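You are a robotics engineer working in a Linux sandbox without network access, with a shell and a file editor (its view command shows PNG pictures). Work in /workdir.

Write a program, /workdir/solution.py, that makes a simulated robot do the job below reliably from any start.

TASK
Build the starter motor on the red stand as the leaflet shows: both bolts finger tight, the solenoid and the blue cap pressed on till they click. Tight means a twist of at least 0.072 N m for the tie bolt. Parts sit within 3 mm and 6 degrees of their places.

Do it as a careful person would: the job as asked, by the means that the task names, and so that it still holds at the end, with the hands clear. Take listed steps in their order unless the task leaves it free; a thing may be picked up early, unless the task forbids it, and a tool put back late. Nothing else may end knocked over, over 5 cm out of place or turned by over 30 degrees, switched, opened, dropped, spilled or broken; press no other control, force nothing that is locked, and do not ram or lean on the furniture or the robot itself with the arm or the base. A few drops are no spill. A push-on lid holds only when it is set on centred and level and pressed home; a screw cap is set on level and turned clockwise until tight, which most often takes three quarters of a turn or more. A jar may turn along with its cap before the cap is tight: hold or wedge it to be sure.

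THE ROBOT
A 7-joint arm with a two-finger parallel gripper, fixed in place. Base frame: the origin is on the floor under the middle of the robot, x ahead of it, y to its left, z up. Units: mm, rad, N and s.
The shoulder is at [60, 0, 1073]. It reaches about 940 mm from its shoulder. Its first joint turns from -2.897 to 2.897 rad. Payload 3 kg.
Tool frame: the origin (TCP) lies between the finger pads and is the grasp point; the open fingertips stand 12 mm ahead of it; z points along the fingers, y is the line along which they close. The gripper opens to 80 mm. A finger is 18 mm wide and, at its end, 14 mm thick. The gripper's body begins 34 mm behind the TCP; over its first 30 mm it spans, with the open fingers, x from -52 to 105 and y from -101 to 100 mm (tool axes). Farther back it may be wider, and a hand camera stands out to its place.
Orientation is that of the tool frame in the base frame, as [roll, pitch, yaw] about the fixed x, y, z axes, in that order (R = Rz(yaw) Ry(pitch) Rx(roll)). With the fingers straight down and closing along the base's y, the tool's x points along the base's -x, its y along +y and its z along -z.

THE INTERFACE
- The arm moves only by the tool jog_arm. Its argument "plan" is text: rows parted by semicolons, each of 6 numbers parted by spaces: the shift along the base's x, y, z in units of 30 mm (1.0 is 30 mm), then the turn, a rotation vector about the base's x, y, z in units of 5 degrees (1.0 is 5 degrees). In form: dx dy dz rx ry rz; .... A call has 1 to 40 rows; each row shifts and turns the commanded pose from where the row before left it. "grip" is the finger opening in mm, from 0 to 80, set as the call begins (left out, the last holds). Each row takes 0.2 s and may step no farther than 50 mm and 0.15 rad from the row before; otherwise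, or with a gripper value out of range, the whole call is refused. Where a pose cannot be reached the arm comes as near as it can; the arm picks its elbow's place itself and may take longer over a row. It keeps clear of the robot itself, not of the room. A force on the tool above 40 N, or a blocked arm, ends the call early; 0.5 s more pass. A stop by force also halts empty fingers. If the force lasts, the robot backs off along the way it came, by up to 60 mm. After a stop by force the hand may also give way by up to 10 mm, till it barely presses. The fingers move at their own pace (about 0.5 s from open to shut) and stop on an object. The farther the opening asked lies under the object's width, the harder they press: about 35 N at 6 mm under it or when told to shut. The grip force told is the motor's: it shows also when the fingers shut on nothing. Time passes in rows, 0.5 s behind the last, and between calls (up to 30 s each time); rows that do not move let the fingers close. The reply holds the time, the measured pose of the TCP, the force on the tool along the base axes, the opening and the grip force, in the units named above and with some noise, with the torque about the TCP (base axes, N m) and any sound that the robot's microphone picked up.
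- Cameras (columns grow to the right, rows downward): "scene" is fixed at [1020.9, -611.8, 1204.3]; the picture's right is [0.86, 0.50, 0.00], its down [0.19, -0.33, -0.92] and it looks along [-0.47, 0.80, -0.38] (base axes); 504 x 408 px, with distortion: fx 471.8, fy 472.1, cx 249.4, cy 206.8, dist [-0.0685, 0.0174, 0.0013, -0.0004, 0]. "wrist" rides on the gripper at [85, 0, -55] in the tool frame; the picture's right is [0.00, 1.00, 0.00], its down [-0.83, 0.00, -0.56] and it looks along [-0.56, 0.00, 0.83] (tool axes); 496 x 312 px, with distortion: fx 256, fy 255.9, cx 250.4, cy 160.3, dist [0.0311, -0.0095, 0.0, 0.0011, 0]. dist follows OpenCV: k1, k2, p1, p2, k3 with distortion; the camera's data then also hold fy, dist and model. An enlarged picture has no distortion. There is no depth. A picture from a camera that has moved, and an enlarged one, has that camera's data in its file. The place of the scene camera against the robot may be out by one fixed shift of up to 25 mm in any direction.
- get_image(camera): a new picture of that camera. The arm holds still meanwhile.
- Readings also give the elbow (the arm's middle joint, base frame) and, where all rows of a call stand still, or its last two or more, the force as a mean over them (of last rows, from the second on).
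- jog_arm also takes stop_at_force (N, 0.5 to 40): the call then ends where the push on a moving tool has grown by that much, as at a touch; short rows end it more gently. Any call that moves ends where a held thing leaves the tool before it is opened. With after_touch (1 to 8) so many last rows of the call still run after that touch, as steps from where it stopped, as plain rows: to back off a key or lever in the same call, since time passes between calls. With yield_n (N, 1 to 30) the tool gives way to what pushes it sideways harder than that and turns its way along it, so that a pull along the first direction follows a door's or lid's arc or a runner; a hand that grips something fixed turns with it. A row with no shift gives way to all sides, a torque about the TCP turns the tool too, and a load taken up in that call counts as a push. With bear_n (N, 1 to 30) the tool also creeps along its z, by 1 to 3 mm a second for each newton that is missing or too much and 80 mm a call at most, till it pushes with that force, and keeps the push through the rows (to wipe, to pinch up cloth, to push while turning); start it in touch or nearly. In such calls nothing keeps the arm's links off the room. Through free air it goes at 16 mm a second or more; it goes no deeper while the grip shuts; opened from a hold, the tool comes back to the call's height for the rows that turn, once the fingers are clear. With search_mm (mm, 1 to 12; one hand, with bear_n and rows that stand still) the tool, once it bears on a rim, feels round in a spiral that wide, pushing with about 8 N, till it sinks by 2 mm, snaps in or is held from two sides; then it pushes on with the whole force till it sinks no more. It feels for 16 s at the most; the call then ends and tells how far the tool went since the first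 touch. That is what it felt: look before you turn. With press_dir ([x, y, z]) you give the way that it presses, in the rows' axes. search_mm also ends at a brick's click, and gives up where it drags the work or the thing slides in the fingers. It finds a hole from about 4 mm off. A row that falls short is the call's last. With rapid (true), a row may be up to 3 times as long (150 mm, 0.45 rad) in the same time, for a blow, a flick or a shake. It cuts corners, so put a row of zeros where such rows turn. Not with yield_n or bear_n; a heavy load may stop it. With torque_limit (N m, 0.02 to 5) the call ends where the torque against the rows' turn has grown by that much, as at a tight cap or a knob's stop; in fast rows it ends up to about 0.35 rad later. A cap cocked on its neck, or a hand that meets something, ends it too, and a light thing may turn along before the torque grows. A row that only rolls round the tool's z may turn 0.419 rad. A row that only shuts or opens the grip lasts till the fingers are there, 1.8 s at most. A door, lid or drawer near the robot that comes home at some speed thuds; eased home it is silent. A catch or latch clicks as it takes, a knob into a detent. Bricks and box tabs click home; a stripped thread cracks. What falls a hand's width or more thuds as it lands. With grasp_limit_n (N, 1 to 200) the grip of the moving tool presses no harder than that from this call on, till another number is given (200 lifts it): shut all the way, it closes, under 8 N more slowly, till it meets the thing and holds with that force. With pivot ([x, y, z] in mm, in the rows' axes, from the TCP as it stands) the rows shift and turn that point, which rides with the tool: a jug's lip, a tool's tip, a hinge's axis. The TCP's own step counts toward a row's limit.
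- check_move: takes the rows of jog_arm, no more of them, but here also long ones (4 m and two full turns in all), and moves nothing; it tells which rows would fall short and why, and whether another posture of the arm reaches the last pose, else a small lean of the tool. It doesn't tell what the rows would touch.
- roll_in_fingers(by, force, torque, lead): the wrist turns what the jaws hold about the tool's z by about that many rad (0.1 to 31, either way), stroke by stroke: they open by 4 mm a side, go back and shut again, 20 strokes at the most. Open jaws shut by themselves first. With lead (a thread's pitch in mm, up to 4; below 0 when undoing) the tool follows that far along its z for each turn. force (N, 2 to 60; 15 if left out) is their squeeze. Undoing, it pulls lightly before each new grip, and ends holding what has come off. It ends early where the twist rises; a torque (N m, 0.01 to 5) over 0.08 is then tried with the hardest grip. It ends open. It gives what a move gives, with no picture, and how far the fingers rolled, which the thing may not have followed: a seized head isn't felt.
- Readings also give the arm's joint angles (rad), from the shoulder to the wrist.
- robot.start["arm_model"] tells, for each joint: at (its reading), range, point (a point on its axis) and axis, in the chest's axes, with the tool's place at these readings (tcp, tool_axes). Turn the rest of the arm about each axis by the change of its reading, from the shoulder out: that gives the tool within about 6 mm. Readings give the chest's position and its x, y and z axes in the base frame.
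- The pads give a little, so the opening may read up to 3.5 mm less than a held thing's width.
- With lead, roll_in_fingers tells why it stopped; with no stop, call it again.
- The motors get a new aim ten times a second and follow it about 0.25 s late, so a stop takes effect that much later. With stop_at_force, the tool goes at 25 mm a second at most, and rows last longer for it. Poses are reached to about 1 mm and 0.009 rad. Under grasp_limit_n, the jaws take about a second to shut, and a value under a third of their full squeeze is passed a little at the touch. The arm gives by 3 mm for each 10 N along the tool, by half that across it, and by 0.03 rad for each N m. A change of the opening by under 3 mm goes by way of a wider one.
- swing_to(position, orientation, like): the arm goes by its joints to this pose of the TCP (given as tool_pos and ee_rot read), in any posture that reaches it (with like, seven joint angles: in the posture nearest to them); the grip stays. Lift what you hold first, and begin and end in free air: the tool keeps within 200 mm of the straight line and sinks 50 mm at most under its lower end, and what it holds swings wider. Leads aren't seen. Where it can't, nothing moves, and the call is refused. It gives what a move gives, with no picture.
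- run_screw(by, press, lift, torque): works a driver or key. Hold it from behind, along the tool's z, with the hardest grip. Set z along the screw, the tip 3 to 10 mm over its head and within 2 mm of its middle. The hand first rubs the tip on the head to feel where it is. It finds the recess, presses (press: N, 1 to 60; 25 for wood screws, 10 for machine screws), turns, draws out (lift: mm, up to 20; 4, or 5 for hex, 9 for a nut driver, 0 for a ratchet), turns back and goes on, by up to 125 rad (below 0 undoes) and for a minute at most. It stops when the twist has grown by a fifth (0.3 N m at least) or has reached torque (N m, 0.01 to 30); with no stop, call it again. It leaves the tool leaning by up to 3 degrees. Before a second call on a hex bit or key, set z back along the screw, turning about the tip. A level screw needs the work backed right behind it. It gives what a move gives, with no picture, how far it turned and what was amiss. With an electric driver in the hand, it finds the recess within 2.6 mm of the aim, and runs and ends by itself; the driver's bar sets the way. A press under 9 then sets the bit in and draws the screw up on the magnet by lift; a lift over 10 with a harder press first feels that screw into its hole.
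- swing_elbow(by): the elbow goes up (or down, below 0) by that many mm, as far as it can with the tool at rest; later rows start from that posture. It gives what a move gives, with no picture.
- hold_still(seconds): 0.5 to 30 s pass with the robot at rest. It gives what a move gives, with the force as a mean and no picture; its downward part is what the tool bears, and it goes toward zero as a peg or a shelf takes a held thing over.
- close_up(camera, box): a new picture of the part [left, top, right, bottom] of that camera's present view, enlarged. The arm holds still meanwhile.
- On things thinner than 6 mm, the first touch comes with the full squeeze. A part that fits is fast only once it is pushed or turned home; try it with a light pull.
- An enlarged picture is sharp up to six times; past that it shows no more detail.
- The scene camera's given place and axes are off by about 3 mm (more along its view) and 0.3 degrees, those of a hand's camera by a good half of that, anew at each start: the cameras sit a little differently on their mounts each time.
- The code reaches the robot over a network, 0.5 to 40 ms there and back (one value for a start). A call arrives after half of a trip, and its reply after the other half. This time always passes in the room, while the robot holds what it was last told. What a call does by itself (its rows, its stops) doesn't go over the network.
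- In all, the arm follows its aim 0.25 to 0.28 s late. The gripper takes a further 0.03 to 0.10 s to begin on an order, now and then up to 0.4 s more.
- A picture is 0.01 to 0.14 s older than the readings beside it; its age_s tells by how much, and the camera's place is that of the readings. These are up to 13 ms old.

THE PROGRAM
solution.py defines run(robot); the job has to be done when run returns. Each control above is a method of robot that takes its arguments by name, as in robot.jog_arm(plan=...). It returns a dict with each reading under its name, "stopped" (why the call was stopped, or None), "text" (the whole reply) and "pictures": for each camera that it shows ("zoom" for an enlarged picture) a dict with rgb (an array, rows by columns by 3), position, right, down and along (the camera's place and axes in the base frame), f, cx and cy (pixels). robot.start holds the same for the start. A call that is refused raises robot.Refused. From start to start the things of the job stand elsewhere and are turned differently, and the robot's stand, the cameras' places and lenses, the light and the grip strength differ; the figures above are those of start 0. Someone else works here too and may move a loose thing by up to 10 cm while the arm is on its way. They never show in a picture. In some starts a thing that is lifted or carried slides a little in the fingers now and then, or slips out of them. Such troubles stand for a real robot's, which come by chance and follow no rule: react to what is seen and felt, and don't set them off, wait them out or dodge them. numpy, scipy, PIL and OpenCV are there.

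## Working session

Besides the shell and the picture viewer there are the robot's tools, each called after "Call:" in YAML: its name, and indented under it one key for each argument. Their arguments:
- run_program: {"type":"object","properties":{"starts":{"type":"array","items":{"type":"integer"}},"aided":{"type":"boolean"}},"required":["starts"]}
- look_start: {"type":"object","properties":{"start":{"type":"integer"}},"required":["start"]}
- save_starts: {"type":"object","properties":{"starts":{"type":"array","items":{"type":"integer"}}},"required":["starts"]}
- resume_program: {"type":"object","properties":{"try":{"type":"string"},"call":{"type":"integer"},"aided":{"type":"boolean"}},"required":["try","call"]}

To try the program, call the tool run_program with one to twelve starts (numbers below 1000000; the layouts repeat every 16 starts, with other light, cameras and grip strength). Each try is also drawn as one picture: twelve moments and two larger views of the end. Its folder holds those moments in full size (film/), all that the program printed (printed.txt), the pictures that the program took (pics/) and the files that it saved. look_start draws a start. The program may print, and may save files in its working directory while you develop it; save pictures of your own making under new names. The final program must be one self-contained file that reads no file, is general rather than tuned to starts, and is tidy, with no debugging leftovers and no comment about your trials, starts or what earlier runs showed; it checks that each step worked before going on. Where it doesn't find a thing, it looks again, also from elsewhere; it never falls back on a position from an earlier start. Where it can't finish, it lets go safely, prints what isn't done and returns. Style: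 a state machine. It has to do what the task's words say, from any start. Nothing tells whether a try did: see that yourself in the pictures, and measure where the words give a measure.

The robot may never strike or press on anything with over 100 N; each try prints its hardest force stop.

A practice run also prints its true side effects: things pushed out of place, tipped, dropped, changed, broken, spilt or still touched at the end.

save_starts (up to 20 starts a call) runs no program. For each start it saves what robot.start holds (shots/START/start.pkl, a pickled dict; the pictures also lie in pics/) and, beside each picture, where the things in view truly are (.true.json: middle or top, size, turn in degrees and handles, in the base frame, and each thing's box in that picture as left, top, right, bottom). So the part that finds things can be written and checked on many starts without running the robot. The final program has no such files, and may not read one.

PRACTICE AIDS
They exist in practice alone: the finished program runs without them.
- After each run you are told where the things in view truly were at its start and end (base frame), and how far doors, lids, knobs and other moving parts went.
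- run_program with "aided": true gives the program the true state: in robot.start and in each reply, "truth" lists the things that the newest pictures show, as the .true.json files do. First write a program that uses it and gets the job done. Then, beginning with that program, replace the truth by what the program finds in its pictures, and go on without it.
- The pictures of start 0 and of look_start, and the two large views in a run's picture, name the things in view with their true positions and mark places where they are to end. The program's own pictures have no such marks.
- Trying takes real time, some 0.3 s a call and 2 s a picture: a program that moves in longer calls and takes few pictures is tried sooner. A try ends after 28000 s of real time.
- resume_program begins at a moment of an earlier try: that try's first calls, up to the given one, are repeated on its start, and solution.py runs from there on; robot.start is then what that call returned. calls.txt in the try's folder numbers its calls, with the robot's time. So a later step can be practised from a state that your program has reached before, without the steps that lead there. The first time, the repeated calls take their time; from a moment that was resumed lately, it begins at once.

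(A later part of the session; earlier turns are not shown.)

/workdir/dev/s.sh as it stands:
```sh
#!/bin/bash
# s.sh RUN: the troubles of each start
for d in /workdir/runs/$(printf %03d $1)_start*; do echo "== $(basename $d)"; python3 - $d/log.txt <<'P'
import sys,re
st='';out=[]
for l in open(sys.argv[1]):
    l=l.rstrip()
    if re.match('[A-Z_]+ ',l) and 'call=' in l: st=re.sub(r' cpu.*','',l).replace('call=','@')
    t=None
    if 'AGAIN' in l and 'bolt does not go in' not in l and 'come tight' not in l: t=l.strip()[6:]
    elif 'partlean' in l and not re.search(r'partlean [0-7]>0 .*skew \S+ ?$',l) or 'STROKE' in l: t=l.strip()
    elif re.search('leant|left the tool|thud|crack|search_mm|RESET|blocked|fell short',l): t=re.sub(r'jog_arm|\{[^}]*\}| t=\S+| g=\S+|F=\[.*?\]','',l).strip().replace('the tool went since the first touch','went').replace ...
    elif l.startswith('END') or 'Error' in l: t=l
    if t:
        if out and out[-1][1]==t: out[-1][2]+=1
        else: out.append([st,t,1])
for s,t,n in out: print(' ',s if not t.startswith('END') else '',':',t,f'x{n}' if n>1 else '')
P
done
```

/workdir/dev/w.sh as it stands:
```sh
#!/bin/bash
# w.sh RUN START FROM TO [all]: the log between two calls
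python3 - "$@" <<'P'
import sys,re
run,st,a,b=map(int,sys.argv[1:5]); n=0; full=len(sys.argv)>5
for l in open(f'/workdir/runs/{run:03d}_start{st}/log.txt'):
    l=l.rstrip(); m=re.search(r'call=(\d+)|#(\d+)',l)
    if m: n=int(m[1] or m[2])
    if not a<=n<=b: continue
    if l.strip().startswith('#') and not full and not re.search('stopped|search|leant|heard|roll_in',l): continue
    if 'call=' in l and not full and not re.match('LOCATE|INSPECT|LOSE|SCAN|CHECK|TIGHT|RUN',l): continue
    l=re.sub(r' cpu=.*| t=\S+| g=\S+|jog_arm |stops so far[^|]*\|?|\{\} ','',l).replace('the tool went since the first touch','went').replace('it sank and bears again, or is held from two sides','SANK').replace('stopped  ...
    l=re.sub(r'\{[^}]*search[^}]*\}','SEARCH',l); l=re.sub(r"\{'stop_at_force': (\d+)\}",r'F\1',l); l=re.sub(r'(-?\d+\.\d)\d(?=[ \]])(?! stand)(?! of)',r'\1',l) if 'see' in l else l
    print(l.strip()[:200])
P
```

Call:
run_program:
  starts: [80,81,82,83,84,85,86,87,88,92,94,95]

```text
start 80: the program ran to its end; ended at 2268 s after 734 calls; force stops 0; side effects: sm solenoid on the floor; picture: runs/031_start80/film.png
truly, at the start (base frame, mm): pinion drive middle [521.0, 564.0, 770.0], turned 33.0 degrees; planet carrier middle [702.0, 354.0, 772.0], turned 89.0 degrees; planet gear middle [311.0, 397.0, 746.0], turned -3.0 degrees; planet gear middle [369.0, 411.0, 746.0], turned -31.0 degrees; planet gear middle [597.0, 437.0, 746.0], turned 140.0 degrees; ring gear middle [549.0, 135.0, 762.0], turned -98.0 degrees; bearing disc middle [843.0, 70.0, 746.0], turned 44.0 degrees; rewound armature middle [441.0, 540.0, 822.0], turned -45.0 degrees; field yoke middle [927.0, -75.0, 774.0], turned -42.0 degrees; brush ring middle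 [774.0, -116.0, 748.0], turned -85.0 degrees; rear bracket middle [660.0, -25.0, 754.0], turned 113.0 degrees; solenoid core middle [571.0, -1.0, 768.0], turned 48.0 degrees; return spring middle [449.0, 456.0, 802.0], turned -57.0 degrees; tie bolt middle [482.0, 502.0, 818.0], turned -45.0 degrees; tie bolt middle [516.0, 468.0, 818.0], turned -45.0 degrees; solenoid can middle [709.0, 171.0, 781.0], turned -82.0 degrees
truly, at the end (base frame, mm): ring gear middle [597.0, 294.0, 834.0], turned -69.0 degrees; rewound armature middle [597.0, 294.0, 893.0], turned -104.0 degrees; field yoke middle [598.0, 294.0, 886.0], turned 63.0 degrees; rear bracket middle [598.0, 294.0, 934.0], turned 135.0 degrees; solenoid core middle [637.0, 254.0, 822.0], turned 77.0 degrees; return spring middle [637.0, 254.0, 848.0], turned -158.0 degrees; tie bolt middle [571.0, 267.0, 875.0], turned -112.0 degrees; tie bolt middle [624.0, 320.0, 875.0], turned -142.0 degrees; dust cap middle [957.0, 113.0, 747.0], turned 73.0 degrees; leaflet middle [868.0, 400.0, 873.0], turned -44.0 degrees
Stopped at the solenoid can: the hand cannot get at the part.
Not done: solenoid can, blue cap

start 81: the program ran to its end; ended at 1613 s after 571 calls; force stops 0; side effects: none; picture: runs/031_start81/film.png
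truly, at the start (base frame, mm): pinion drive middle [506.0, 253.0, 770.0], turned 87.0 degrees; planet carrier middle [625.0, 257.0, 772.0], turned 17.0 degrees; planet gear middle [590.0, 323.0, 746.0], turned -98.0 degrees; planet gear middle [521.0, 71.0, 746.0], turned 21.0 degrees; planet gear middle [508.0, 187.0, 746.0], turned -126.0 degrees; ring gear middle [815.0, -189.0, 762.0], turned -11.0 degrees; bearing disc middle [777.0, -50.0, 746.0], turned 155.0 degrees; rewound armature middle [744.0, 370.0, 822.0], turned -90.0 degrees; field yoke middle [674.0, -83.0, 774.0], turned -163.0 degrees; brush ring middle [502.0, -115.0, 748.0], turned 74.0 degrees; rear bracket middle [794.0, 160.0, 754.0], turned -131.0 degrees; solenoid core middle [581.0, -35.0, 768.0], turned -176.0 degrees; return spring middle [679.0, 278.0, 802.0], turned -103.0 degrees; tie bolt middle [746.0, 314.0, 818.0], turned -90.0 degrees; tie bolt middle [746.0, 266.0, 818.0], turned -90.0 degrees; solenoid can middle [543.0, -314.0, 781.0], turned 89.0 degrees
truly, at the end (base frame, mm): ring gear middle [680.0, 85.0, 834.0], turned 18.0 degrees; field yoke middle [680.0, 85.0, 886.0], turned -148.0 degrees; rear bracket middle [680.0, 85.0, 934.0], turned -90.0 degrees; tie bolt middle [643.0, 85.0, 875.0], turned -76.0 degrees; tie bolt middle [717.0, 85.0, 875.0], turned -95.0 degrees; solenoid can middle [680.0, 29.0, 853.0], turned 90.0 degrees; dust cap middle [680.0, 85.0, 946.0], turned -116.0 degrees; leaflet middle [968.0, 62.0, 873.0], turned -90.0 degrees
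The starter motor is built.

start 82: the program ran to its end; ended at 1421 s after 492 calls; force stops 0; side effects: none; picture: runs/031_start82/film.png
truly, at the start (base frame, mm): pinion drive middle [318.0, 823.0, 770.0], turned 123.0 degrees; planet carrier middle [321.0, 536.0, 772.0], turned -86.0 degrees; planet gear middle [183.0, 550.0, 746.0], turned -83.0 degrees; planet gear middle [421.0, 622.0, 746.0], turned 137.0 degrees; ring gear middle [745.0, 205.0, 762.0], turned -45.0 degrees; bearing disc middle [559.0, 244.0, 746.0], turned -137.0 degrees; rewound armature middle [300.0, 752.0, 822.0], turned -45.0 degrees; field yoke middle [501.0, 653.0, 774.0], turned 109.0 degrees; brush ring middle [722.0, 481.0, 748.0], turned -54.0 degrees; rear bracket middle [594.0, 328.0, 754.0], turned -133.0 degrees; solenoid core middle [562.0, 558.0, 768.0], turned -165.0 degrees; return spring middle [339.0, 654.0, 802.0], turned -41.0 degrees; tie bolt middle [340.0, 714.0, 818.0], turned -45.0 degrees; tie bolt middle [374.0, 680.0, 818.0], turned -45.0 degrees; solenoid can middle [686.0, 270.0, 781.0], turned -129.0 degrees; dust cap middle [641.0, 493.0, 747.0], turned 20.0 degrees
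truly, at the end (base frame, mm): ring gear middle [456.0, 505.0, 834.0], turned 29.0 degrees; field yoke middle [456.0, 506.0, 886.0], turned 168.0 degrees; rear bracket middle [456.0, 505.0, 934.0], turned -45.0 degrees; solenoid core middle [496.0, 466.0, 822.0], turned 165.0 degrees; return spring middle [338.0, 613.0, 802.0], turned -32.0 degrees; tie bolt middle [430.0, 479.0, 875.0], turned -43.0 degrees; tie bolt middle [482.0, 532.0, 875.0], turned -27.0 degrees; solenoid can middle [686.0, 270.0, 781.0], turned -129.0 degrees; dust cap middle [641.0, 493.0, 747.0], turned 20.0 degrees; leaflet middle [725.0, 715.0, 873.0], turned -43.0 degrees; tool box lid middle [392.0, 1021.0, 907.0], turned to -0.0 degrees (shut 0.0, open 105.0); tool box middle [392.0, 1022.0, 801.0], turned -43.0 degrees
truly, parts that move: tool box lid turns from 0 (shut) to 105 (open) degrees: -0 at the start, -0 to -0 on the way, -0 at the end
Stopped at the return spring: the arm met something on its way.
Not done: return spring, solenoid can, blue cap

start 83: the program ran to its end; ended at 1680 s after 592 calls; force stops 0; side effects: none; picture: runs/031_start83/film.png
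truly, at the start (base frame, mm): pinion drive middle [481.0, 631.0, 770.0], turned 116.0 degrees; planet carrier middle [353.0, 402.0, 772.0], turned 96.0 degrees; planet gear middle [344.0, 480.0, 746.0], turned -13.0 degrees; ring gear middle [459.0, 328.0, 762.0], turned 19.0 degrees; bearing disc middle [787.0, 332.0, 746.0], turned 79.0 degrees; rewound armature middle [335.0, 717.0, 822.0], turned -45.0 degrees; field yoke middle [705.0, 411.0, 774.0], turned 107.0 degrees; brush ring middle [723.0, 36.0, 748.0], turned 132.0 degrees; rear bracket middle [585.0, 573.0, 754.0], turned -86.0 degrees; solenoid core middle [563.0, 309.0, 768.0], turned -146.0 degrees; tie bolt middle [376.0, 679.0, 818.0], turned -45.0 degrees; tie bolt middle [410.0, 645.0, 818.0], turned -45.0 degrees; solenoid can middle [688.0, 152.0, 781.0], turned 114.0 degrees; dust cap middle [629.0, 287.0, 747.0], turned 90.0 degrees
truly, at the end (base frame, mm): ring gear middle [492.0, 470.0, 834.0], turned 47.0 degrees; field yoke middle [492.0, 470.0, 886.0], turned 31.0 degrees; rear bracket middle [492.0, 470.0, 934.0], turned -45.0 degrees; tie bolt middle [465.0, 444.0, 875.0], turned -106.0 degrees; tie bolt middle [518.0, 496.0, 875.0], turned -66.0 degrees; solenoid can middle [531.0, 431.0, 853.0], turned 135.0 degrees; dust cap middle [492.0, 470.0, 946.0], turned 135.0 degrees; leaflet middle [749.0, 684.0, 873.0], turned -41.0 degrees
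truly, parts that move: tool box lid turns from 0 (shut) to 105 (open) degrees: -0 at the start, -0 to -0 on the way, -0 at the end
The starter motor is built.

start 84: the program ran to its end; ended at 550 s after 203 calls; force stops 0; side effects: none; picture: runs/031_start84/film.png
truly, at the start (base frame, mm): pinion drive middle [279.0, 438.0, 770.0], turned 33.0 degrees; planet carrier middle [109.0, 668.0, 772.0], turned -124.0 degrees; planet gear middle [192.0, 336.0, 746.0], turned 162.0 degrees; planet gear middle [457.0, 586.0, 746.0], turned 75.0 degrees; planet gear middle [242.0, 394.0, 746.0], turned 163.0 degrees; ring gear middle [555.0, 389.0, 762.0], turned 144.0 degrees; bearing disc middle [485.0, 235.0, 746.0], turned 152.0 degrees; rewound armature middle [229.0, 682.0, 822.0], turned -45.0 degrees; field yoke middle [519.0, 477.0, 774.0], turned -45.0 degrees; brush ring middle [626.0, 46.0, 748.0], turned 52.0 degrees; rear bracket middle [320.0, 257.0, 754.0], turned -49.0 degrees; solenoid core middle [522.0, 309.0, 768.0], turned 20.0 degrees; return spring middle [255.0, 595.0, 802.0], turned -68.0 degrees; tie bolt middle [270.0, 643.0, 818.0], turned -45.0 degrees; tie bolt middle [303.0, 610.0, 818.0], turned -45.0 degrees; solenoid can middle [516.0, 112.0, 781.0], turned -178.0 degrees
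truly, at the end (base frame, mm): pinion drive middle [386.0, 435.0, 800.0], turned 122.0 degrees; planet carrier middle [334.0, 521.0, 770.0], turned 164.0 degrees; planet gear middle [192.0, 336.0, 746.0], turned 162.0 degrees; planet gear middle [457.0, 586.0, 746.0], turned 75.0 degrees; planet gear middle [242.0, 394.0, 746.0], turned 163.0 degrees; ring gear middle [555.0, 389.0, 762.0], turned 144.0 degrees; bearing disc middle [485.0, 235.0, 746.0], turned 152.0 degrees; rewound armature middle [229.0, 682.0, 822.0], turned -45.0 degrees; field yoke middle [519.0, 477.0, 774.0], turned -45.0 degrees; brush ring middle [626.0, 46.0, 748.0], turned 52.0 degrees; rear bracket middle [320.0, 257.0, 754.0], turned -49.0 degrees; solenoid core middle [522.0, 309.0, 768.0], turned 20.0 degrees; return spring middle [255.0, 595.0, 802.0], turned -68.0 degrees; tie bolt middle [270.0, 643.0, 818.0], turned -45.0 degrees; tie bolt middle [303.0, 610.0, 818.0], turned -45.0 degrees; solenoid can middle [516.0, 112.0, 781.0], turned -178.0 degrees
Stopped at the planet carrier: the hand cannot get at the part.
Not done: planet carrier, planet gear, planet gear, planet gear, ring gear, bearing disc, armature, field yoke, brush ring, rear bracket, tie bolt, tie bolt, solenoid core, return spring, solenoid can, blue cap

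start 85: the program did not end by itself; ended at 428 s after 184 calls; force stops 0; side effects: none; picture: runs/031_start85/film.png
truly, at the start (base frame, mm): pinion drive middle [492.0, 548.0, 770.0], turned -24.0 degrees; planet carrier middle [424.0, 611.0, 772.0], turned -52.0 degrees; planet gear middle [201.0, 415.0, 746.0], turned 132.0 degrees; planet gear middle [205.0, 520.0, 746.0], turned -41.0 degrees; planet gear middle [348.0, 730.0, 746.0], turned 37.0 degrees; ring gear middle [296.0, 314.0, 762.0], turned 138.0 degrees; bearing disc middle [540.0, 34.0, 746.0], turned 113.0 degrees; rewound armature middle [264.0, 646.0, 822.0], turned -45.0 degrees; field yoke middle [810.0, 342.0, 774.0], turned -63.0 degrees; brush ring middle [786.0, 146.0, 748.0], turned -16.0 degrees; rear bracket middle [551.0, 271.0, 754.0], turned 137.0 degrees; solenoid core middle [418.0, 244.0, 768.0], turned 153.0 degrees; return spring middle [287.0, 530.0, 802.0], turned -34.0 degrees; tie bolt middle [305.0, 608.0, 818.0], turned -45.0 degrees; tie bolt middle [339.0, 574.0, 818.0], turned -45.0 degrees; solenoid can middle [656.0, 43.0, 781.0], turned 100.0 degrees
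truly, at the end (base frame, mm): pinion drive middle [421.0, 399.0, 800.0], turned 52.0 degrees; planet carrier middle [420.0, 399.0, 816.0], turned -44.0 degrees; planet gear middle [431.0, 410.0, 844.0], turned 105.0 degrees; planet gear middle [406.0, 403.0, 844.0], turned -82.0 degrees; planet gear middle [348.0, 730.0, 746.0], turned 37.0 degrees; ring gear middle [296.0, 314.0, 762.0], turned 138.0 degrees; bearing disc middle [540.0, 34.0, 746.0], turned 113.0 degrees; rewound armature middle [264.0, 646.0, 822.0], turned -45.0 degrees; field yoke middle [810.0, 342.0, 774.0], turned -63.0 degrees; brush ring middle [786.0, 146.0, 748.0], turned -16.0 degrees; rear bracket middle [551.0, 271.0, 754.0], turned 137.0 degrees; solenoid core middle [418.0, 244.0, 768.0], turned 153.0 degrees; return spring middle [287.0, 530.0, 802.0], turned -34.0 degrees; tie bolt middle [305.0, 608.0, 818.0], turned -45.0 degrees; tie bolt middle [339.0, 574.0, 818.0], turned -45.0 degrees; solenoid can middle [656.0, 43.0, 781.0], turned 100.0 degrees

start 86: the program ran to its end; ended at 1567 s after 562 calls; force stops 0; side effects: none; picture: runs/031_start86/film.png
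truly, at the start (base frame, mm): pinion drive middle [629.0, 257.0, 770.0], turned 146.0 degrees; planet carrier middle [651.0, -198.0, 772.0], turned -148.0 degrees; planet gear middle [569.0, 251.0, 746.0], turned -93.0 degrees; planet gear middle [553.0, -158.0, 746.0], turned 93.0 degrees; planet gear middle [834.0, -20.0, 746.0], turned -6.0 degrees; ring gear middle [511.0, -398.0, 762.0], turned 23.0 degrees; bearing disc middle [696.0, -530.0, 746.0], turned 164.0 degrees; rewound armature middle [744.0, 220.0, 822.0], turned -90.0 degrees; field yoke middle [766.0, -228.0, 774.0], turned 38.0 degrees; brush ring middle [706.0, -362.0, 748.0], turned -149.0 degrees; rear bracket middle [823.0, -437.0, 754.0], turned 166.0 degrees; solenoid core middle [559.0, -217.0, 768.0], turned 17.0 degrees; return spring middle [705.0, 120.0, 802.0], turned -82.0 degrees; tie bolt middle [746.0, 164.0, 818.0], turned -90.0 degrees; tie bolt middle [746.0, 116.0, 818.0], turned -90.0 degrees; solenoid can middle [610.0, -522.0, 781.0], turned 53.0 degrees
truly, at the end (base frame, mm): ring gear middle [680.0, -65.0, 834.0], turned 97.0 degrees; field yoke middle [680.0, -66.0, 886.0], turned -37.0 degrees; rear bracket middle [680.0, -65.0, 934.0], turned -90.0 degrees; tie bolt middle [643.0, -65.0, 875.0], turned -157.0 degrees; tie bolt middle [717.0, -65.0, 875.0], turned -99.0 degrees; solenoid can middle [680.0, -121.0, 853.0], turned 90.0 degrees; dust cap middle [680.0, -65.0, 946.0], turned -90.0 degrees; leaflet middle [981.0, -106.0, 873.0], turned -83.0 degrees
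The starter motor is built.

start 87: the program ran to its end; ended at 970 s after 418 calls; force stops 0; side effects: none; picture: runs/031_start87/film.png
truly, at the start (base frame, mm): pinion drive middle [182.0, 517.0, 770.0], turned -2.0 degrees; planet carrier middle [413.0, 752.0, 772.0], turned 170.0 degrees; planet gear middle [168.0, 611.0, 746.0], turned 85.0 degrees; planet gear middle [556.0, 629.0, 746.0], turned 163.0 degrees; planet gear middle [337.0, 599.0, 746.0], turned -46.0 degrees; ring gear middle [537.0, 334.0, 762.0], turned 3.0 degrees; bearing disc middle [649.0, 256.0, 746.0], turned -95.0 degrees; rewound armature middle [264.0, 788.0, 822.0], turned -45.0 degrees; field yoke middle [398.0, 409.0, 774.0], turned 38.0 degrees; brush ring middle [288.0, 555.0, 748.0], turned -137.0 degrees; rear bracket middle [604.0, 151.0, 754.0], turned -119.0 degrees; solenoid core middle [793.0, 238.0, 768.0], turned 65.0 degrees; return spring middle [293.0, 716.0, 802.0], turned -40.0 degrees; tie bolt middle [305.0, 750.0, 818.0], turned -45.0 degrees; tie bolt middle [339.0, 716.0, 818.0], turned -45.0 degrees; solenoid can middle [677.0, 438.0, 781.0], turned -170.0 degrees
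truly, at the end (base frame, mm): ring gear middle [421.0, 541.0, 835.0], turned 63.0 degrees; field yoke middle [421.0, 541.0, 886.0], turned 39.0 degrees; rear bracket middle [421.0, 541.0, 935.0], turned -46.0 degrees; solenoid core middle [793.0, 238.0, 768.0], turned 65.0 degrees; return spring middle [293.0, 716.0, 802.0], turned -40.0 degrees; tie bolt middle [305.0, 750.0, 818.0], turned -45.0 degrees; tie bolt middle [408.0, 776.0, 745.0], turned -102.0 degrees; solenoid can middle [677.0, 438.0, 781.0], turned -170.0 degrees; dust cap middle [504.0, 424.0, 747.0], turned -88.0 degrees; tool box lid middle [356.0, 1056.0, 907.0], turned to -0.0 degrees (shut 0.0, open 105.0); leaflet middle [643.0, 742.0, 873.0], turned -45.0 degrees; tool box middle [357.0, 1057.0, 801.0], turned -43.0 degrees
truly, parts that move: tool box lid turns from 0 (shut) to 105 (open) degrees: -0 at the start, -0 to -0 on the way, -0 at the end
Stopped at the tie bolt: the part would not go in.
Not done: tie bolt, tie bolt, solenoid core, return spring, solenoid can, blue cap

start 88: the program ran to its end; ended at 1691 s after 602 calls; force stops 0; side effects: none; picture: runs/031_start88/film.png
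truly, at the start (base frame, mm): pinion drive middle [142.0, 587.0, 770.0], turned -55.0 degrees; planet carrier middle [191.0, 519.0, 772.0], turned -180.0 degrees; planet gear middle [27.0, 607.0, 746.0], turned 88.0 degrees; planet gear middle [159.0, 779.0, 746.0], turned 6.0 degrees; planet gear middle [80.0, 610.0, 746.0], turned 119.0 degrees; ring gear middle [264.0, 429.0, 762.0], turned -102.0 degrees; bearing disc middle [532.0, 404.0, 746.0], turned 50.0 degrees; rewound armature middle [229.0, 752.0, 822.0], turned -45.0 degrees; field yoke middle [640.0, 422.0, 774.0], turned 35.0 degrees; brush ring middle [612.0, 192.0, 748.0], turned -175.0 degrees; rear bracket middle [480.0, 593.0, 754.0], turned -179.0 degrees; solenoid core middle [534.0, 225.0, 768.0], turned 92.0 degrees; return spring middle [255.0, 681.0, 802.0], turned -53.0 degrees; tie bolt middle [269.0, 714.0, 818.0], turned -45.0 degrees; tie bolt middle [303.0, 680.0, 818.0], turned -45.0 degrees; solenoid can middle [697.0, 319.0, 781.0], turned 108.0 degrees
truly, at the end (base frame, mm): ring gear middle [385.0, 505.0, 834.0], turned -85.0 degrees; field yoke middle [386.0, 505.0, 886.0], turned 49.0 degrees; rear bracket middle [386.0, 505.0, 934.0], turned -45.0 degrees; tie bolt middle [359.0, 479.0, 875.0], turned -44.0 degrees; tie bolt middle [412.0, 532.0, 875.0], turned -28.0 degrees; solenoid can middle [425.0, 466.0, 853.0], turned 135.0 degrees; dust cap middle [386.0, 505.0, 946.0], turned -138.0 degrees; leaflet middle [625.0, 716.0, 873.0], turned -48.0 degrees
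The starter motor is built.

start 92: the program ran to its end; ended at 2025 s after 700 calls; force stops 1, the hardest at 40 N; side effects: none; picture: runs/031_start92/film.png
truly, at the start (base frame, mm): pinion drive middle [481.0, 272.0, 770.0], turned 5.0 degrees; planet carrier middle [486.0, 76.0, 772.0], turned -154.0 degrees; planet gear middle [570.0, 64.0, 746.0], turned 105.0 degrees; planet gear middle [760.0, 301.0, 746.0], turned 32.0 degrees; ring gear middle [458.0, -107.0, 762.0], turned -117.0 degrees; bearing disc middle [685.0, -266.0, 746.0], turned 154.0 degrees; rewound armature middle [694.0, 220.0, 822.0], turned -90.0 degrees; field yoke middle [687.0, -361.0, 774.0], turned -171.0 degrees; brush ring middle [718.0, -449.0, 748.0], turned 152.0 degrees; rear bracket middle [530.0, -244.0, 754.0], turned -168.0 degrees; solenoid core middle [526.0, -370.0, 768.0], turned -138.0 degrees; return spring middle [658.0, 157.0, 802.0], turned -83.0 degrees; tie bolt middle [696.0, 165.0, 818.0], turned -90.0 degrees; tie bolt middle [696.0, 117.0, 818.0], turned -90.0 degrees; solenoid can middle [759.0, -82.0, 781.0], turned 84.0 degrees; dust cap middle [715.0, -159.0, 747.0], turned -21.0 degrees
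truly, at the end (base frame, mm): ring gear middle [630.0, -65.0, 834.0], turned -102.0 degrees; field yoke middle [631.0, -65.0, 886.0], turned -141.0 degrees; rear bracket middle [630.0, -64.0, 934.0], turned -90.0 degrees; tie bolt middle [593.0, -65.0, 875.0], turned -88.0 degrees; tie bolt middle [667.0, -65.0, 875.0], turned -105.0 degrees; solenoid can middle [630.0, -121.0, 853.0], turned -90.0 degrees; dust cap middle [630.0, -65.0, 946.0], turned 54.0 degrees; leaflet middle [913.0, -156.0, 873.0], turned -89.0 degrees
The starter motor is built.

start 94: the program ran to its end; ended at 1777 s after 630 calls; force stops 0; side effects: none; picture: runs/031_start94/film.png
truly, at the start (base frame, mm): pinion drive middle [503.0, 213.0, 770.0], turned -41.0 degrees; planet carrier middle [514.0, 117.0, 772.0], turned -121.0 degrees; planet gear middle [564.0, 207.0, 746.0], turned 60.0 degrees; ring gear middle [467.0, -317.0, 762.0], turned 143.0 degrees; bearing disc middle [427.0, -223.0, 746.0], turned -119.0 degrees; rewound armature middle [694.0, 370.0, 822.0], turned -90.0 degrees; field yoke middle [681.0, -175.0, 774.0], turned 47.0 degrees; brush ring middle [769.0, 53.0, 748.0], turned -48.0 degrees; rear bracket middle [525.0, -158.0, 754.0], turned -165.0 degrees; solenoid core middle [468.0, -10.0, 768.0], turned 11.0 degrees; return spring middle [647.0, 290.0, 802.0], turned -111.0 degrees; tie bolt middle [695.0, 315.0, 818.0], turned -90.0 degrees; tie bolt middle [695.0, 267.0, 818.0], turned -90.0 degrees; solenoid can middle [775.0, -145.0, 781.0], turned 10.0 degrees; dust cap middle [710.0, -344.0, 747.0], turned 59.0 degrees
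truly, at the end (base frame, mm): ring gear middle [630.0, 85.0, 834.0], turned -126.0 degrees; field yoke middle [630.0, 85.0, 886.0], turned 77.0 degrees; rear bracket middle [629.0, 85.0, 934.0], turned -90.0 degrees; tie bolt middle [593.0, 85.0, 875.0], turned -79.0 degrees; tie bolt middle [667.0, 85.0, 875.0], turned -91.0 degrees; solenoid can middle [630.0, 29.0, 853.0], turned 90.0 degrees; dust cap middle [630.0, 86.0, 946.0], turned 105.0 degrees; leaflet middle [953.0, 17.0, 873.0], turned -96.0 degrees
truly, parts that move: tool box lid turns from 0 (shut) to 105 (open) degrees: -0 at the start, -0 to -0 on the way, -0 at the end
The starter motor is built.

start 95: the program ran to its end; ended at 2020 s after 687 calls; force stops 0; side effects: none; picture: runs/031_start95/film.png
truly, at the start (base frame, mm): pinion drive middle [825.0, 156.0, 770.0], turned -158.0 degrees; planet carrier middle [558.0, 32.0, 772.0], turned -12.0 degrees; planet gear middle [568.0, 165.0, 746.0], turned -144.0 degrees; planet gear middle [790.0, 56.0, 746.0], turned -83.0 degrees; planet gear middle [797.0, 96.0, 746.0], turned 174.0 degrees; ring gear middle [523.0, -158.0, 762.0], turned 119.0 degrees; bearing disc middle [766.0, -188.0, 746.0], turned 168.0 degrees; rewound armature middle [744.0, 320.0, 822.0], turned -90.0 degrees; field yoke middle [663.0, 131.0, 774.0], turned -152.0 degrees; brush ring middle [801.0, -15.0, 748.0], turned -169.0 degrees; rear bracket middle [674.0, -204.0, 754.0], turned 166.0 degrees; solenoid core middle [798.0, -328.0, 768.0], turned 89.0 degrees; return spring middle [715.0, 252.0, 802.0], turned -76.0 degrees; tie bolt middle [746.0, 264.0, 818.0], turned -90.0 degrees; tie bolt middle [746.0, 216.0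, 818.0], turned -90.0 degrees; solenoid can middle [638.0, -393.0, 781.0], turned 98.0 degrees
truly, at the end (base frame, mm): ring gear middle [680.0, 34.0, 834.0], turned 179.0 degrees; field yoke middle [680.0, 35.0, 886.0], turned 179.0 degrees; rear bracket middle [680.0, 34.0, 934.0], turned 90.0 degrees; tie bolt middle [643.0, 35.0, 875.0], turned -148.0 degrees; tie bolt middle [717.0, 35.0, 875.0], turned -132.0 degrees; solenoid can middle [680.0, -21.0, 853.0], turned 91.0 degrees; dust cap middle [680.0, 34.0, 946.0], turned 44.0 degrees; leaflet middle [979.0, 20.0, 873.0], turned -90.0 degrees
The starter motor is built.
```

```bash
cd /workdir; dev/s.sh 31 | cut -c1-190; tail -5 runs/031_start85/log.txt | cut -c1-200; cat runs/031_start85/printed.txt | tail; ls runs/031_start85
```

```text
== 031_start80
  CARRY solenoid can @523 : #524  22  p=[691.9, 187.8, 997.0]  w=0.0 stopped in row 15: the held thing left the tool; RESET 
  LOSE solenoid can @524 : the part was lost 
  APPROACH solenoid can @555 : solenoid can cost 54.4 tilt 80 lean 27>80 partlean 90>0 w44 z55 open 50.0 skew 0,0 PARK 
  BACK_OFF solenoid can @561 : the part could not be gripped 
  APPROACH solenoid can @566 : solenoid can cost 53.5 tilt 85 lean 25>25 partlean 89>90 w44 z55 open 50.0 skew 0,0 PARK 
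  LOSE solenoid can @585 : the part was lost 
  APPROACH solenoid can @596 : solenoid can cost 20.0 tilt 50 lean 40>50 partlean 90>0 w44 z52 open 58.0 skew 0,0 
  CARRY solenoid can @603 : #604  34  p=[719.5, 167.0, 845.2]  w=0.1 heard: thud | stopped in row 15: the held thing left the tool; RESET 
  LOSE solenoid can @604 : #606  9  p=[719.6, 167.6, 887.0]  w=10.0 heard: thud 
  LOSE solenoid can @604 : the part was lost 
   : END left=2 call=734 cpu=373 real=2296 
== 031_start81
  CARRY pinion drive @88 : #89  21  p=[589.5, 172.6, 858.4]  w=0.2 stopped in row 12: the held thing left the tool; RESET 
  LOSE pinion drive @89 : the part was lost 
   : END left=0 call=571 cpu=190 real=1889 
== 031_start82
  CARRY return spring @484 : #485  36  p=[437.9, 460.4, 981.2]  w=11.0 stops so far: 1 | stopped in row 36: the arm was blocked; RESET 
  DRAW_BACK return spring @485 : the arm met something on its way x4
  LET_GO return spring @490 : #491  2  p=[336.5, 611.8, 933.1]  w=21.0 heard: thud | stops so far: 1 
   : END left=3 call=492 cpu=165 real=1650 
== 031_start83
  CARRY planet gear @127 : #128  28  p=[248.2, 521.7, 779.9]  w=0.0 stopped in row 8: the held thing left the tool; RESET 
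  LOSE planet gear @128 : the part was lost 
  INSERT armature @263 : #271  4  p=[493.0, 468.3, 926.9]  w=23.5 went: [2.1, -1.4, -0.5] 
  INSERT tie bolt @352 : #357  4  p=[519.2, 495.2, 1087.4]  w=9.6 went: [1.2, -1.3, -0.3] 
  INSERT tie bolt @352 : the part would not go in 
  INSERT tie bolt @359 : #367  4  p=[520.0, 494.6, 1087.5]  w=9.6 went: [2.5, -1.8, -0.1] 
  INSERT tie bolt @359 : the part would not go in 
   : END left=0 call=592 cpu=183 real=2034 
== 031_start84
  INSERT planet carrier @121 : #128  4  p=[382.2, 435.7, 860.7]  w=38.6 went: [-3.4, 1.1, -16.3] | stopped in row 4: SANK; RESET 
  INSERT planet carrier @121 : the part would not go in 
  INSERT planet carrier @130 : #138  4  p=[390.7, 432.1, 861.7]  w=0.0 went: [3.8, -2.6, 1.3] | stopped in row 4: the held thing left the tool; RESET 
  LOSE planet carrier @144 : the part was lost 
  RAKE planet carrier @175 : STROKE planet carrier cost 19.6 drags True lean 0 by [ -53. -140.] 
  LOSE planet carrier @179 : the part was lost 
   : END left=16 call=203 cpu=182 real=1062 
== 031_start85
  DRAW_BACK planet gear @171 : the arm met something on its way x2
== 031_start86
   : END left=0 call=562 cpu=158 real=1673 
== 031_start87
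  INSERT brush ring @291 : #297  4  p=[421.2, 541.6, 936.9]  w=46.8 went: [1.0, 1.6, -2.8] 
  INSPECT brush ring @299 : the part does not sit right 
  INSERT tie bolt @363 : #369  4  p=[448.3, 567.4, 1087.4]  w=9.5 went: [1.3, 2.2, -0.6] 
  INSERT tie bolt @363 : the part would not go in 
  INSERT tie bolt @371 : #378  4  p=[448.1, 567.6, 1087.5]  w=9.5 went: [1.8, 1.6, -0.2] 
  INSERT tie bolt @371 : the part would not go in 
  INSERT tie bolt @380 : #388  4  p=[448.7, 567.5, 1087.4]  w=9.5 went: [2.1, 1.3, -0.1] 
  INSERT tie bolt @380 : the part would not go in 
  INSERT tie bolt @390 : #398  4  p=[448.5, 567.5, 1087.2]  w=9.5 went: [2.1, 1.8, -0.2] 
  INSERT tie bolt @390 : the part would not go in 
  INSERT tie bolt @400 : #406  4  p=[447.3, 568.7, 1087.0]  w=9.5 went: [0.0, 2.0, -0.5] 
  INSERT tie bolt @400 : the part would not go in x2
  LET_GO tie bolt @416 : #417  2  p=[340.0, 714.4, 949.8]  w=18.9 heard: thud 
   : END left=6 call=418 cpu=139 real=1562 
== 031_start88
  APPROACH ring gear @198 : the part was not where it had been seen 
  LOSE ring gear @203 : the part was lost 
   : END left=0 call=602 cpu=220 real=1879 
== 031_start92
  CARRY planet carrier @106 : #107  19  p=[530.9, -32.4, 853.3]  w=0.0 stopped in row 12: the held thing left the tool; RESET 
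  LOSE planet carrier @107 : the part was lost 
  APPROACH planet carrier @127 : planet carrier cost 36.5 tilt 55 lean 19>55 partlean 72>0 w42 z56 open 56.0 skew 0,0 
  INSPECT planet carrier @143 : the part does not sit right 
  INSERT planet gear @232 : #237  4  p=[623.1, -77.0, 853.9]  w=16.0 went: [-0.7, 0.2, -7.7] | stopped in row 4: SANK; RESET 
  APPROACH ring gear @246 : solenoid can cost 27.1 tilt 0 lean 0>0 partlean 0>0 w44 z49 open 58.0 skew 0,0 PARK 
  CARRY ring gear @251 : #252  25  p=[483.2, -0.4, 796.4]  w=0.0 stopped in row 25: the held thing left the tool; RESET 
  LOSE ring gear @252 : the part was lost 
  TAKE ring gear @266 : #270  2  p=[457.2, -107.6, 774.4]  w=58.9 stops so far: 1, the hardest at 40 N | stopped in row 1: the force on the tool passed its limit at 40 N (the readings are fr
  CARRY bearing disc @293 : #294  20  p=[630.6, -243.8, 785.1]  w=0.1 stops so far: 1, the hardest at 40 N | stopped in row 7: the held thing left the tool; RESET 
  LOSE bearing disc @294 : the part was lost 
  CARRY solenoid core @581 : #582  20  p=[627.1, -174.4, 873.6]  w=0.0 stops so far: 1, the hardest at 40 N | stopped in row 18: the held thing left the tool; RESET 
  LOSE solenoid core @582 : the part was lost 
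   : END left=0 call=700 cpu=261 real=2039 
== 031_start94
  APPROACH planet gear @183 : armature cost 29.0 tilt 0 lean 1>0 partlean 1>0 w24 z90 open 38.0 skew 0,0 PARK 
  INSERT solenoid can @555 : the part would not go in 
  PRESS solenoid can @570 : the part does not click 
   : END left=0 call=630 cpu=212 real=1967 
== 031_start95
  APPROACH pinion drive @81 : the part was not where it had been seen 
  LOSE pinion drive @86 : the part was lost 
  INSERT planet gear @219 : #226  4  p=[670.6, 22.5, 856.0]  w=16.4 went: [-4.7, -1.0, -0.3] 
  APPROACH ring gear @239 : brush ring cost 37.0 tilt 0 lean 0>0 partlean 0>0 w47 z18 open 61.0 skew 0,0 PARK 
  INSERT tie bolt @396 : #402  4  p=[717.9, 37.3, 1005.0]  w=11.7 went: [0.3, 0.5, -81.4] 
  CARRY return spring @589 : #590  40  p=[557.7, 140.5, 772.9]  w=0.0 stopped in row 21: the held thing left the tool; RESET 
  LOSE return spring @590 : the part was lost 
   : END left=0 call=687 cpu=240 real=2375 
    #181 jog_arm 4 {} t=422.3 p=[348.6, 730.8, 922.7] F=[-0.6, -0.1, 0.0] w=32.4 g=0.0 
    #182 jog_arm 22 {'grip': 80.0} t=427.2 p=[260.0, 654.4, 963.5] F=[-0.3, -1.2, 0.2] w=79.5 g=0.0 
    #184 swing_elbow 1 {'by': 200} t=428.1 p=[260.1, 654.4, 963.4] F=[0.7, 0.3, 0.3] w=79.5 g=0.2 out of reach, approached as far as the arm can: row 1
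  see [29] 0.53 stand[-285.08 63.97 27.00 0.00 0.00 0.04] 
  see [29] 0.58 stand[-286.56 64.35 27.01 0.23 0.87 0.04] 
calls.txt
film
film.png
log.txt
pics
printed.txt
solution.py
```

```bash
cd /workdir && cat runs/031_start85/printed.txt; dev/w.sh 31 85 160 190 a; tail -3 runs/031_start85/calls.txt | cut -c1-200; grep -E "cpu=" runs/031_start85/log.txt | tail -14
```

```text
#160 4 t=293.8 p=[405.9, 403.1, 853.4] F=[0.1, 0.0, 0.6] w=16.4
#161 2 {'grip': 24.5} p=[405.9, 403.1, 853.4] F=[0.4, 1.1, 0.7] w=24.7
#162 8 t=297.0 p=[405.7, 403.1, 877.1] F=[0.1, -0.4, 0.5] w=24.7
INSPECT planet gear call=162
#164 4 t=298.4 p=[405.9, 402.8, 881.7] F=[0.2, 0.1, -0.2] w=24.7
#165 16 {'grip': 80.0} p=[425.0, 425.1, 910.9] F=[1.0, 0.2, 0.2] w=79.9
see [25, 26] 0.54 stand[-12.7 -7.6 97.9 0.0 0.0 -29.3]
see [25, 26] 0.60 stand[0.1 -0.3 44.0 -0.0 0.2 120.3]
see [25, 26] 0.48 stand[-0.1 14.3 97.7 -0.0 -0.0 22.2]
TICK_OFF planet gear call=166
CHOOSE planet gear call=166
LOCATE planet gear call=166
#167 21 {'grip': 80.0} p=[323.8, 717.6, 884.4] F=[-0.1, 0.0, 0.0] w=79.9
see [27] 0.68 stand[-284.7 182.8 -0.0 0.0 0.0 -0.5]
APPROACH planet gear call=168
planet gear cost 39.6 tilt 5 lean 5>5 partlean 0>0 w18.5 z18 open 32.5 skew 0,0
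#169 8 t=317.1 p=[323.6, 717.7, 922.8] F=[0.2, 0.2, 0.2] w=79.9
#170 4 {'grip': 32.5} p=[348.1, 730.1, 922.5] F=[0.2, -0.5, -0.4] w=32.9
#171 32 {'grip': 32.5, 'stop_at_force': 8} p=[348.2, 730.6, 883.1] F=[-0.2, 0.5, -0.4] w=32.9 row 11: TOUCH
DRAW_BACK planet gear call=171
AGAIN the arm met something on its way
#172 9 t=323.4 p=[347.7, 730.1, 923.2] F=[-0.4, -0.3, 0.9] w=32.9
CHOOSE planet gear call=172
LOCATE planet gear call=172
#173 4 t=346.9 p=[347.7, 730.1, 923.2] F=[0.0, 0.4, 0.2] w=32.9
#174 8 {'grip': 80.0} p=[332.8, 723.6, 923.4] F=[-0.7, 0.2, 0.6] w=79.9
#175 20 {'grip': 80.0, 'stop_at_force': 8} p=[332.7, 723.8, 842.5] F=[-0.7, 0.9, 0.3] w=79.9
see [28] 0.69 stand[-284.8 183.0 -0.0 0.0 -0.0 -0.5]
APPROACH planet gear call=176
planet gear cost 59.6 tilt 5 lean 5>5 partlean 0>0 w18.5 z18 open 32.5 skew 0,0
#177 9 t=383.8 p=[332.9, 723.4, 924.1] F=[0.7, 0.3, 0.1] w=79.9
#178 8 {'grip': 32.5} p=[348.7, 731.2, 923.9] F=[-0.2, 0.0, -0.5] w=32.4
#179 32 {'grip': 32.5, 'stop_at_force': 8} p=[348.5, 731.4, 883.7] F=[0.6, -0.1, 0.2] w=32.4 row 11: TOUCH
DRAW_BACK planet gear call=179
AGAIN the arm met something on its way
#180 9 t=391.0 p=[348.6, 730.8, 922.7] F=[-0.2, 0.4, 0.5] w=32.4
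CHOOSE planet gear call=180
LOCATE planet gear call=180
#181 4 t=422.3 p=[348.6, 730.8, 922.7] F=[-0.6, -0.1, 0.0] w=32.4
#182 22 {'grip': 80.0} p=[260.0, 654.4, 963.5] F=[-0.3, -1.2, 0.2] w=79.5
#184 swing_elbow 1 {'by': 200} p=[260.1, 654.4, 963.4] F=[0.7, 0.3, 0.3] w=79.5 out of reach, approached as far as the arm can: row 1
see [29] 0.53 stand[-285.0 63.9 27.0 0.0 0.0 0.0]
see [29] 0.58 stand[-286.5 64.3 27.0 0.2 0.8 0.0]
182 427.2 s jog_arm
183 427.2 s close_up
184 428.1 s swing_elbow
INSERT planet gear call=155 cpu=62 real=395
RELEASE planet gear call=158 cpu=62 real=401
INSPECT planet gear call=162 cpu=62 real=405
TICK_OFF planet gear call=166 cpu=64 real=414
CHOOSE planet gear call=166 cpu=64 real=414
LOCATE planet gear call=166 cpu=68 real=430
APPROACH planet gear call=168 cpu=70 real=442
DRAW_BACK planet gear call=171 cpu=71 real=445
CHOOSE planet gear call=172 cpu=71 real=446
LOCATE planet gear call=172 cpu=93 real=518
APPROACH planet gear call=176 cpu=121 real=729
DRAW_BACK planet gear call=179 cpu=121 real=740
CHOOSE planet gear call=180 cpu=121 real=741
LOCATE planet gear call=180 cpu=156 real=804
```

```bash
cd /workdir && dev/w.sh 31 82 476 495 a; dev/w.sh 31 84 108 145 a
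```

```text
#476 40 {'grip': 80.0} p=[347.6, 664.1, 902.9] F=[0.8, -0.3, -0.4] w=79.7
see [91] 0.62 stand[-187.8 21.5 52.0 0.0 -0.0 -100.0]
APPROACH return spring call=477
return spring cost 13.6 tilt 40 lean 40>40 partlean 0>0 w12 z24 open 26.0 skew 0,0
#478 15 {'grip': 26.0} p=[336.2, 652.5, 843.2] F=[0.3, 0.1, 0.1] w=25.9
see [92] 0.56 stand[-187.8 21.6 51.7 0.0 -0.0 -99.6]
TAKE return spring call=479
#480 4 t=1388.4 p=[336.1, 653.1, 833.1] F=[0.0, 0.4, -0.1] w=25.9
#481 4 t=1389.9 p=[336.2, 653.1, 833.1] F=[0.0, 0.2, 0.1] w=25.9
#482 4 t=1391.4 p=[336.5, 652.3, 833.2] F=[0.3, 0.1, -0.6] w=25.9
#483 9 F5 p=[336.5, 652.0, 816.4] F=[0.5, 0.0, -0.1] w=25.9
#484 2 {'grip': 0.0} p=[336.1, 652.4, 816.2] F=[1.1, -1.0, 0.3] w=11.0
CARRY return spring call=484
#485 36 t=1406.5 p=[437.9, 460.4, 981.2] F=[-0.4, -0.2, -0.8] w=11.0  row 36: the arm was blocked; RESET
DRAW_BACK return spring call=485
AGAIN the arm met something on its way
#486 9 t=1407.5 p=[437.9, 460.4, 981.2] F=[0.9, 0.3, 0.3] w=11.0 out of reach, approached as far as the arm can: row 1 (row 1: joint 5, 6 at its end (1 is at the shoulder); short by 7.0 mm and 0.0 rad
CARRY return spring call=486
#487 9 t=1409.7 p=[436.6, 460.0, 977.1] F=[-0.4, 0.1, 0.0] w=11.0 out of reach, approached as far as the arm can: row 2 (row 2: joint 5, 6 at its end (1 is at the shoulder); short by 4.0 mm and 0.017 
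DRAW_BACK return spring call=487
AGAIN the arm met something on its way
#488 9 t=1411.1 p=[435.2, 460.0, 989.1] F=[-0.6, 1.2, 0.6] w=11.0 out of reach, approached as far as the arm can: row 3 (row 3: joint 5, 6 at its end (1 is at the shoulder); short by 8.0 mm and 0.017 
CARRY return spring call=488
#489 9 t=1413.4 p=[436.8, 459.4, 986.1] F=[-0.5, -1.1, 0.6] w=11.0 out of reach, approached as far as the arm can: row 3 (row 3: joint 5, 6 at its end (1 is at the shoulder); short by 9.0 mm and 0.052
DRAW_BACK return spring call=489
AGAIN the arm met something on its way
PUT_BACK return spring call=489
CARRY return spring call=489
#490 20 t=1418.7 p=[336.4, 611.8, 933.0] F=[0.5, -1.3, 0.4] w=11.0 out of reach, approached as far as the arm can: row 17 (row 17: joint 6, 7 at its end (1 is at the shoulder); short by 10.0 mm and 0.
DRAW_BACK return spring call=490
AGAIN the arm met something on its way
LET_GO return spring call=490
#491 2 {'grip': 21.0} p=[336.5, 611.8, 933.1] F=[0.7, 0.8, -0.9] w=21.0 heard: thud |
#492 17 t=1421.2 p=[337.2, 610.6, 943.4] F=[-0.8, 0.0, 0.1] w=21.0 out of reach, approached as far as the arm can: row 2 (row 2: joint 6, 7 at its end (1 is at the shoulder); short by 9.0 mm and 0.0 r
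END left=3 call=492
#108 15 {'grip': 80.0} p=[369.7, 457.7, 892.0] F=[-0.3, 0.0, 0.1] w=80.2
see [10, 11] 0.76 stand[0.3 0.2 30.3 0.0 -0.0 90.0]
TICK_OFF pinion drive call=109
CHOOSE planet carrier call=109
LOCATE planet carrier call=109
#110 18 {'grip': 80.0} p=[100.4, 677.1, 894.7] F=[-1.2, -0.3, 0.7] w=80.2
#112 swing_elbow 1 {'by': 200} p=[100.2, 677.1, 894.9] F=[1.3, -0.2, -0.6] w=80.2 out of reach, approached as far as the arm can: row 1
see [12] 0.58 stand[-360.1 -30.2 -0.0 -0.0 -0.0 41.1]
APPROACH planet carrier call=112
planet carrier cost 2.7 tilt 0 lean 0>0 partlean 0>0 w42 z54 open 56.0 skew 0,0
#113 9 {'grip': 56.0} p=[108.7, 668.2, 832.1] F=[0.7, 0.1, -0.5] w=55.8
see [13] 0.61 stand[-360.0 -30.3 -0.0 -0.0 -0.0 40.8]
TAKE planet carrier call=114
#115 4 t=200.2 p=[109.9, 668.1, 820.7] F=[-0.4, -0.7, 0.3] w=55.8
#116 4 t=201.5 p=[108.5, 668.7, 819.8] F=[-0.5, -0.1, 1.3] w=55.8
#117 13 F5 p=[109.0, 668.0, 793.1] F=[-0.1, -0.1, -0.4] w=55.8
#118 2 {'grip': 0.0} p=[108.9, 668.0, 793.1] F=[-0.3, -0.3, 0.1] w=41.2
CARRY planet carrier call=118
#119 32 t=213.7 p=[385.0, 434.9, 899.2] F=[-0.3, 0.5, -1.1] w=39.1
#120 4 t=215.0 p=[384.6, 435.8, 892.1] F=[0.1, 0.2, -1.3] w=39.1
CHECK_GRIP planet carrier call=120
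see [14] 0.18 stand[-1.5 -0.7 87.6 -0.0 -0.2 12.0] grip[-0.3 1.4 11.1 -0.0 0.0 -11.8]
see [14] 0.28 stand[-21.5 21.0 91.5 23.3 19.2 7.2] grip[-3.0 0.1 14.3 1.8 -29.9 -3.5]
see [14] 0.30 stand[-21.8 21.2 89.4 22.6 15.4 12.2] grip[-5.6 0.1 15.2 4.5 -26.9 -10.0]
see [14] 0.21 stand[-10.2 9.8 90.0 7.2 8.3 -5.3] grip[-3.5 0.2 9.7 -1.0 -11.0 6.1]
see [14] 0.29 stand[-20.7 20.1 88.7 21.0 14.4 11.9] grip[-5.6 0.1 15.2 4.2 -25.1 -9.9]
INSERT planet carrier call=121
#122 8 t=219.3 p=[387.2, 436.0, 899.5] F=[-0.6, 1.0, -1.8] w=39.1
#123 4 t=220.7 p=[387.2, 436.0, 899.6] F=[0.5, -1.2, -0.9] w=39.1
#124 4 t=222.1 p=[386.3, 434.8, 899.1] F=[0.8, 0.1, -1.3] w=39.1
#125 32 F8 p=[386.4, 434.6, 877.5] F=[-2.0, -0.6, -0.2] w=39.0 row 15: TOUCH
#126 6 t=227.4 p=[386.4, 434.6, 877.4] F=[-0.6, -1.2, 4.3] w=39.0
#127 5 t=229.0 p=[385.7, 434.5, 877.9] F=[-0.6, -0.1, -0.8] w=39.0
#128 4 SEARCH p=[382.2, 435.7, 860.7] F=[0.3, -0.8, 1.3] w=38.6 went: [-3.4, 1.1, -16.3] | row 4: SANK; RESET
#129 12 t=244.9 p=[382.1, 436.2, 904.2] F=[0.2, 0.5, -2.2] w=38.6
AGAIN the part would not go in
CHECK_GRIP planet carrier call=129
see [15] 0.18 stand[-5.2 -2.2 96.1 -0.0 0.7 -8.2] grip[-0.3 2.0 14.7 -0.0 0.0 -2.7]
see [15] 0.37 stand[-22.6 24.8 106.0 25.2 17.8 1.8] grip[-5.7 1.4 12.2 5.1 -29.6 -10.2]
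see [15] 0.33 stand[-21.8 23.7 104.6 23.1 16.5 1.2] grip[-6.3 1.3 12.6 4.6 -27.2 -10.0]
see [15] 0.31 stand[-19.9 20.8 102.3 19.0 13.9 0.1] grip[-6.8 1.3 13.0 3.7 -22.6 -9.6]
see [15] 0.31 stand[-21.3 22.9 102.4 20.8 15.1 0.6] grip[-7.5 1.3 13.7 4.1 -24.7 -9.8]
INSERT planet carrier call=130
#131 8 t=249.2 p=[387.8, 434.9, 903.8] F=[-0.1, -0.1, -1.5] w=38.6
#132 4 t=250.5 p=[387.8, 434.9, 903.8] F=[0.3, -0.2, -0.5] w=38.6
#133 4 t=251.9 p=[386.7, 435.6, 903.3] F=[-0.6, -0.5, -1.1] w=38.6
#134 4 t=253.2 p=[386.8, 434.6, 902.9] F=[-0.2, -0.4, -1.4] w=38.6
#135 32 F8 p=[386.5, 435.1, 860.0] F=[0.6, 0.3, 0.7] w=38.6 row 23: TOUCH
#136 6 t=260.3 p=[387.5, 434.5, 859.8] F=[-1.1, 1.2, 8.4] w=38.6
#137 5 t=261.8 p=[386.5, 434.4, 860.2] F=[2.3, -0.5, 1.3] w=38.6
#138 4 SEARCH p=[390.7, 432.1, 861.7] F=[0.4, 1.3, 0.8] w=0.0 went: [3.8, -2.6, 1.3] | row 4: the held thing left the tool; RESET
RELEASE planet carrier call=138
#139 2 {'grip': 48.0} p=[390.8, 432.0, 860.7] F=[0.2, -0.2, 0.5] w=47.9
#140 6 t=274.9 p=[391.5, 432.4, 875.5] F=[0.7, -0.5, 0.6] w=47.9
INSPECT planet carrier call=140
#142 4 t=276.4 p=[390.5, 432.2, 879.2] F=[-0.1, -1.1, -0.1] w=47.9
#143 15 {'grip': 80.0} p=[367.8, 450.6, 910.7] F=[-0.7, 1.0, -0.5] w=79.8
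see [16, 17] 0.18 stand[2.4 -0.0 44.0 0.0 -0.0 -11.9]
LOSE planet carrier call=144
best 17 99.00 stand[-0.00 -0.00 67.50 -0.00 0.00 -0.00] lean 0 of 99.00/0
AGAIN the part was lost
EXAMINE planet carrier call=144
best 17 99.00 stand[-0.00 -0.00 67.50 -0.00 0.00 -0.00] lean 0 of 99.00/0
#145 28 {'grip': 80.0} p=[380.3, 433.8, 1007.0] F=[0.6, 0.0, -0.4] w=79.8
```

```bash
cd /workdir && free -m; nproc; cat /sys/fs/cgroup/memory.max /sys/fs/cgroup/memory.peak /sys/fs/cgroup/memory.events 2>/dev/null; dmesg 2>/dev/null | tail -5; cat dev/p5.py; ls -la runs/031_start85 runs/031_start86 | head -30
```

```text
               total        used        free      shared  buff/cache   available
Mem:            3984         379        3271          13         569        3605
Swap:              0           0           0
2
from p1 import *
for l in map(int,sys.argv[1:]):
    b=first_bench(l); t0=time.time()
    for st in LEAFLET:
        if st.kind is RING:
            for t in list(walled_in(b)):
                e=plan_parking(b,t); print(l,'walled',t.kind.name,desc(b,e))
                if e.part: t.pose=e.place
        for _ in range(3):
            e=plan_step(b,st); t=e.part
            if e.cost>24 or not e.final: print(l,st.kind.name,t and (t.kind.name,apply(inv(b.stand),t.pose[:3,3])[:2].round()),desc(b,e),e.final)
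            if not t: t=next(t for t in b.loose if t.kind is st.kind); break
            t.pose=e.place
            if e.final: break
        t.pose=b.stand@shift(*st.seat); b.loose.remove(t); b.fitted.append(t)
    print(l,'t',round(time.time()-t0))
runs/031_start85:
total 1532
drwxr-xr-x  4 agent agent    4096 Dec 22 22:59 .
drwxr-xr-x 91 agent agent    4096 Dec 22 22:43 ..
-rw-r--r--  1 agent agent    3568 Jan  1  1970 calls.txt
drwxr-xr-x  2 agent agent    4096 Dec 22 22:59 film
-rw-r--r--  1 agent agent 1402295 Jan  1  1970 film.png
-rw-r--r--  1 agent agent   12491 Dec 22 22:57 log.txt
drwxr-xr-x  2 agent agent    4096 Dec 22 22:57 pics
-rw-r--r--  1 agent agent       0 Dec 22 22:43 printed.txt
-rw-r--r--  1 agent agent  124862 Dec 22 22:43 solution.py

runs/031_start86:
total 27684
drwxr-xr-x  4 agent agent     4096 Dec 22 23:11 .
drwxr-xr-x 91 agent agent     4096 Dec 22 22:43 ..
-rw-r--r--  1 agent agent    11496 Jan  1  1970 calls.txt
drwxr-xr-x  2 agent agent     4096 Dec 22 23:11 film
-rw-r--r--  1 agent agent  1487933 Jan  1  1970 film.png
-rw-r--r--  1 agent agent 26627192 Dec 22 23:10 log.pkl
-rw-r--r--  1 agent agent    55036 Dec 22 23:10 log.txt
drwxr-xr-x  2 agent agent    12288 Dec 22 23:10 pics
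-rw-r--r--  1 agent agent       28 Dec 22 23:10 printed.txt
-rw-r--r--  1 agent agent   124862 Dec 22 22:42 solution.py
```

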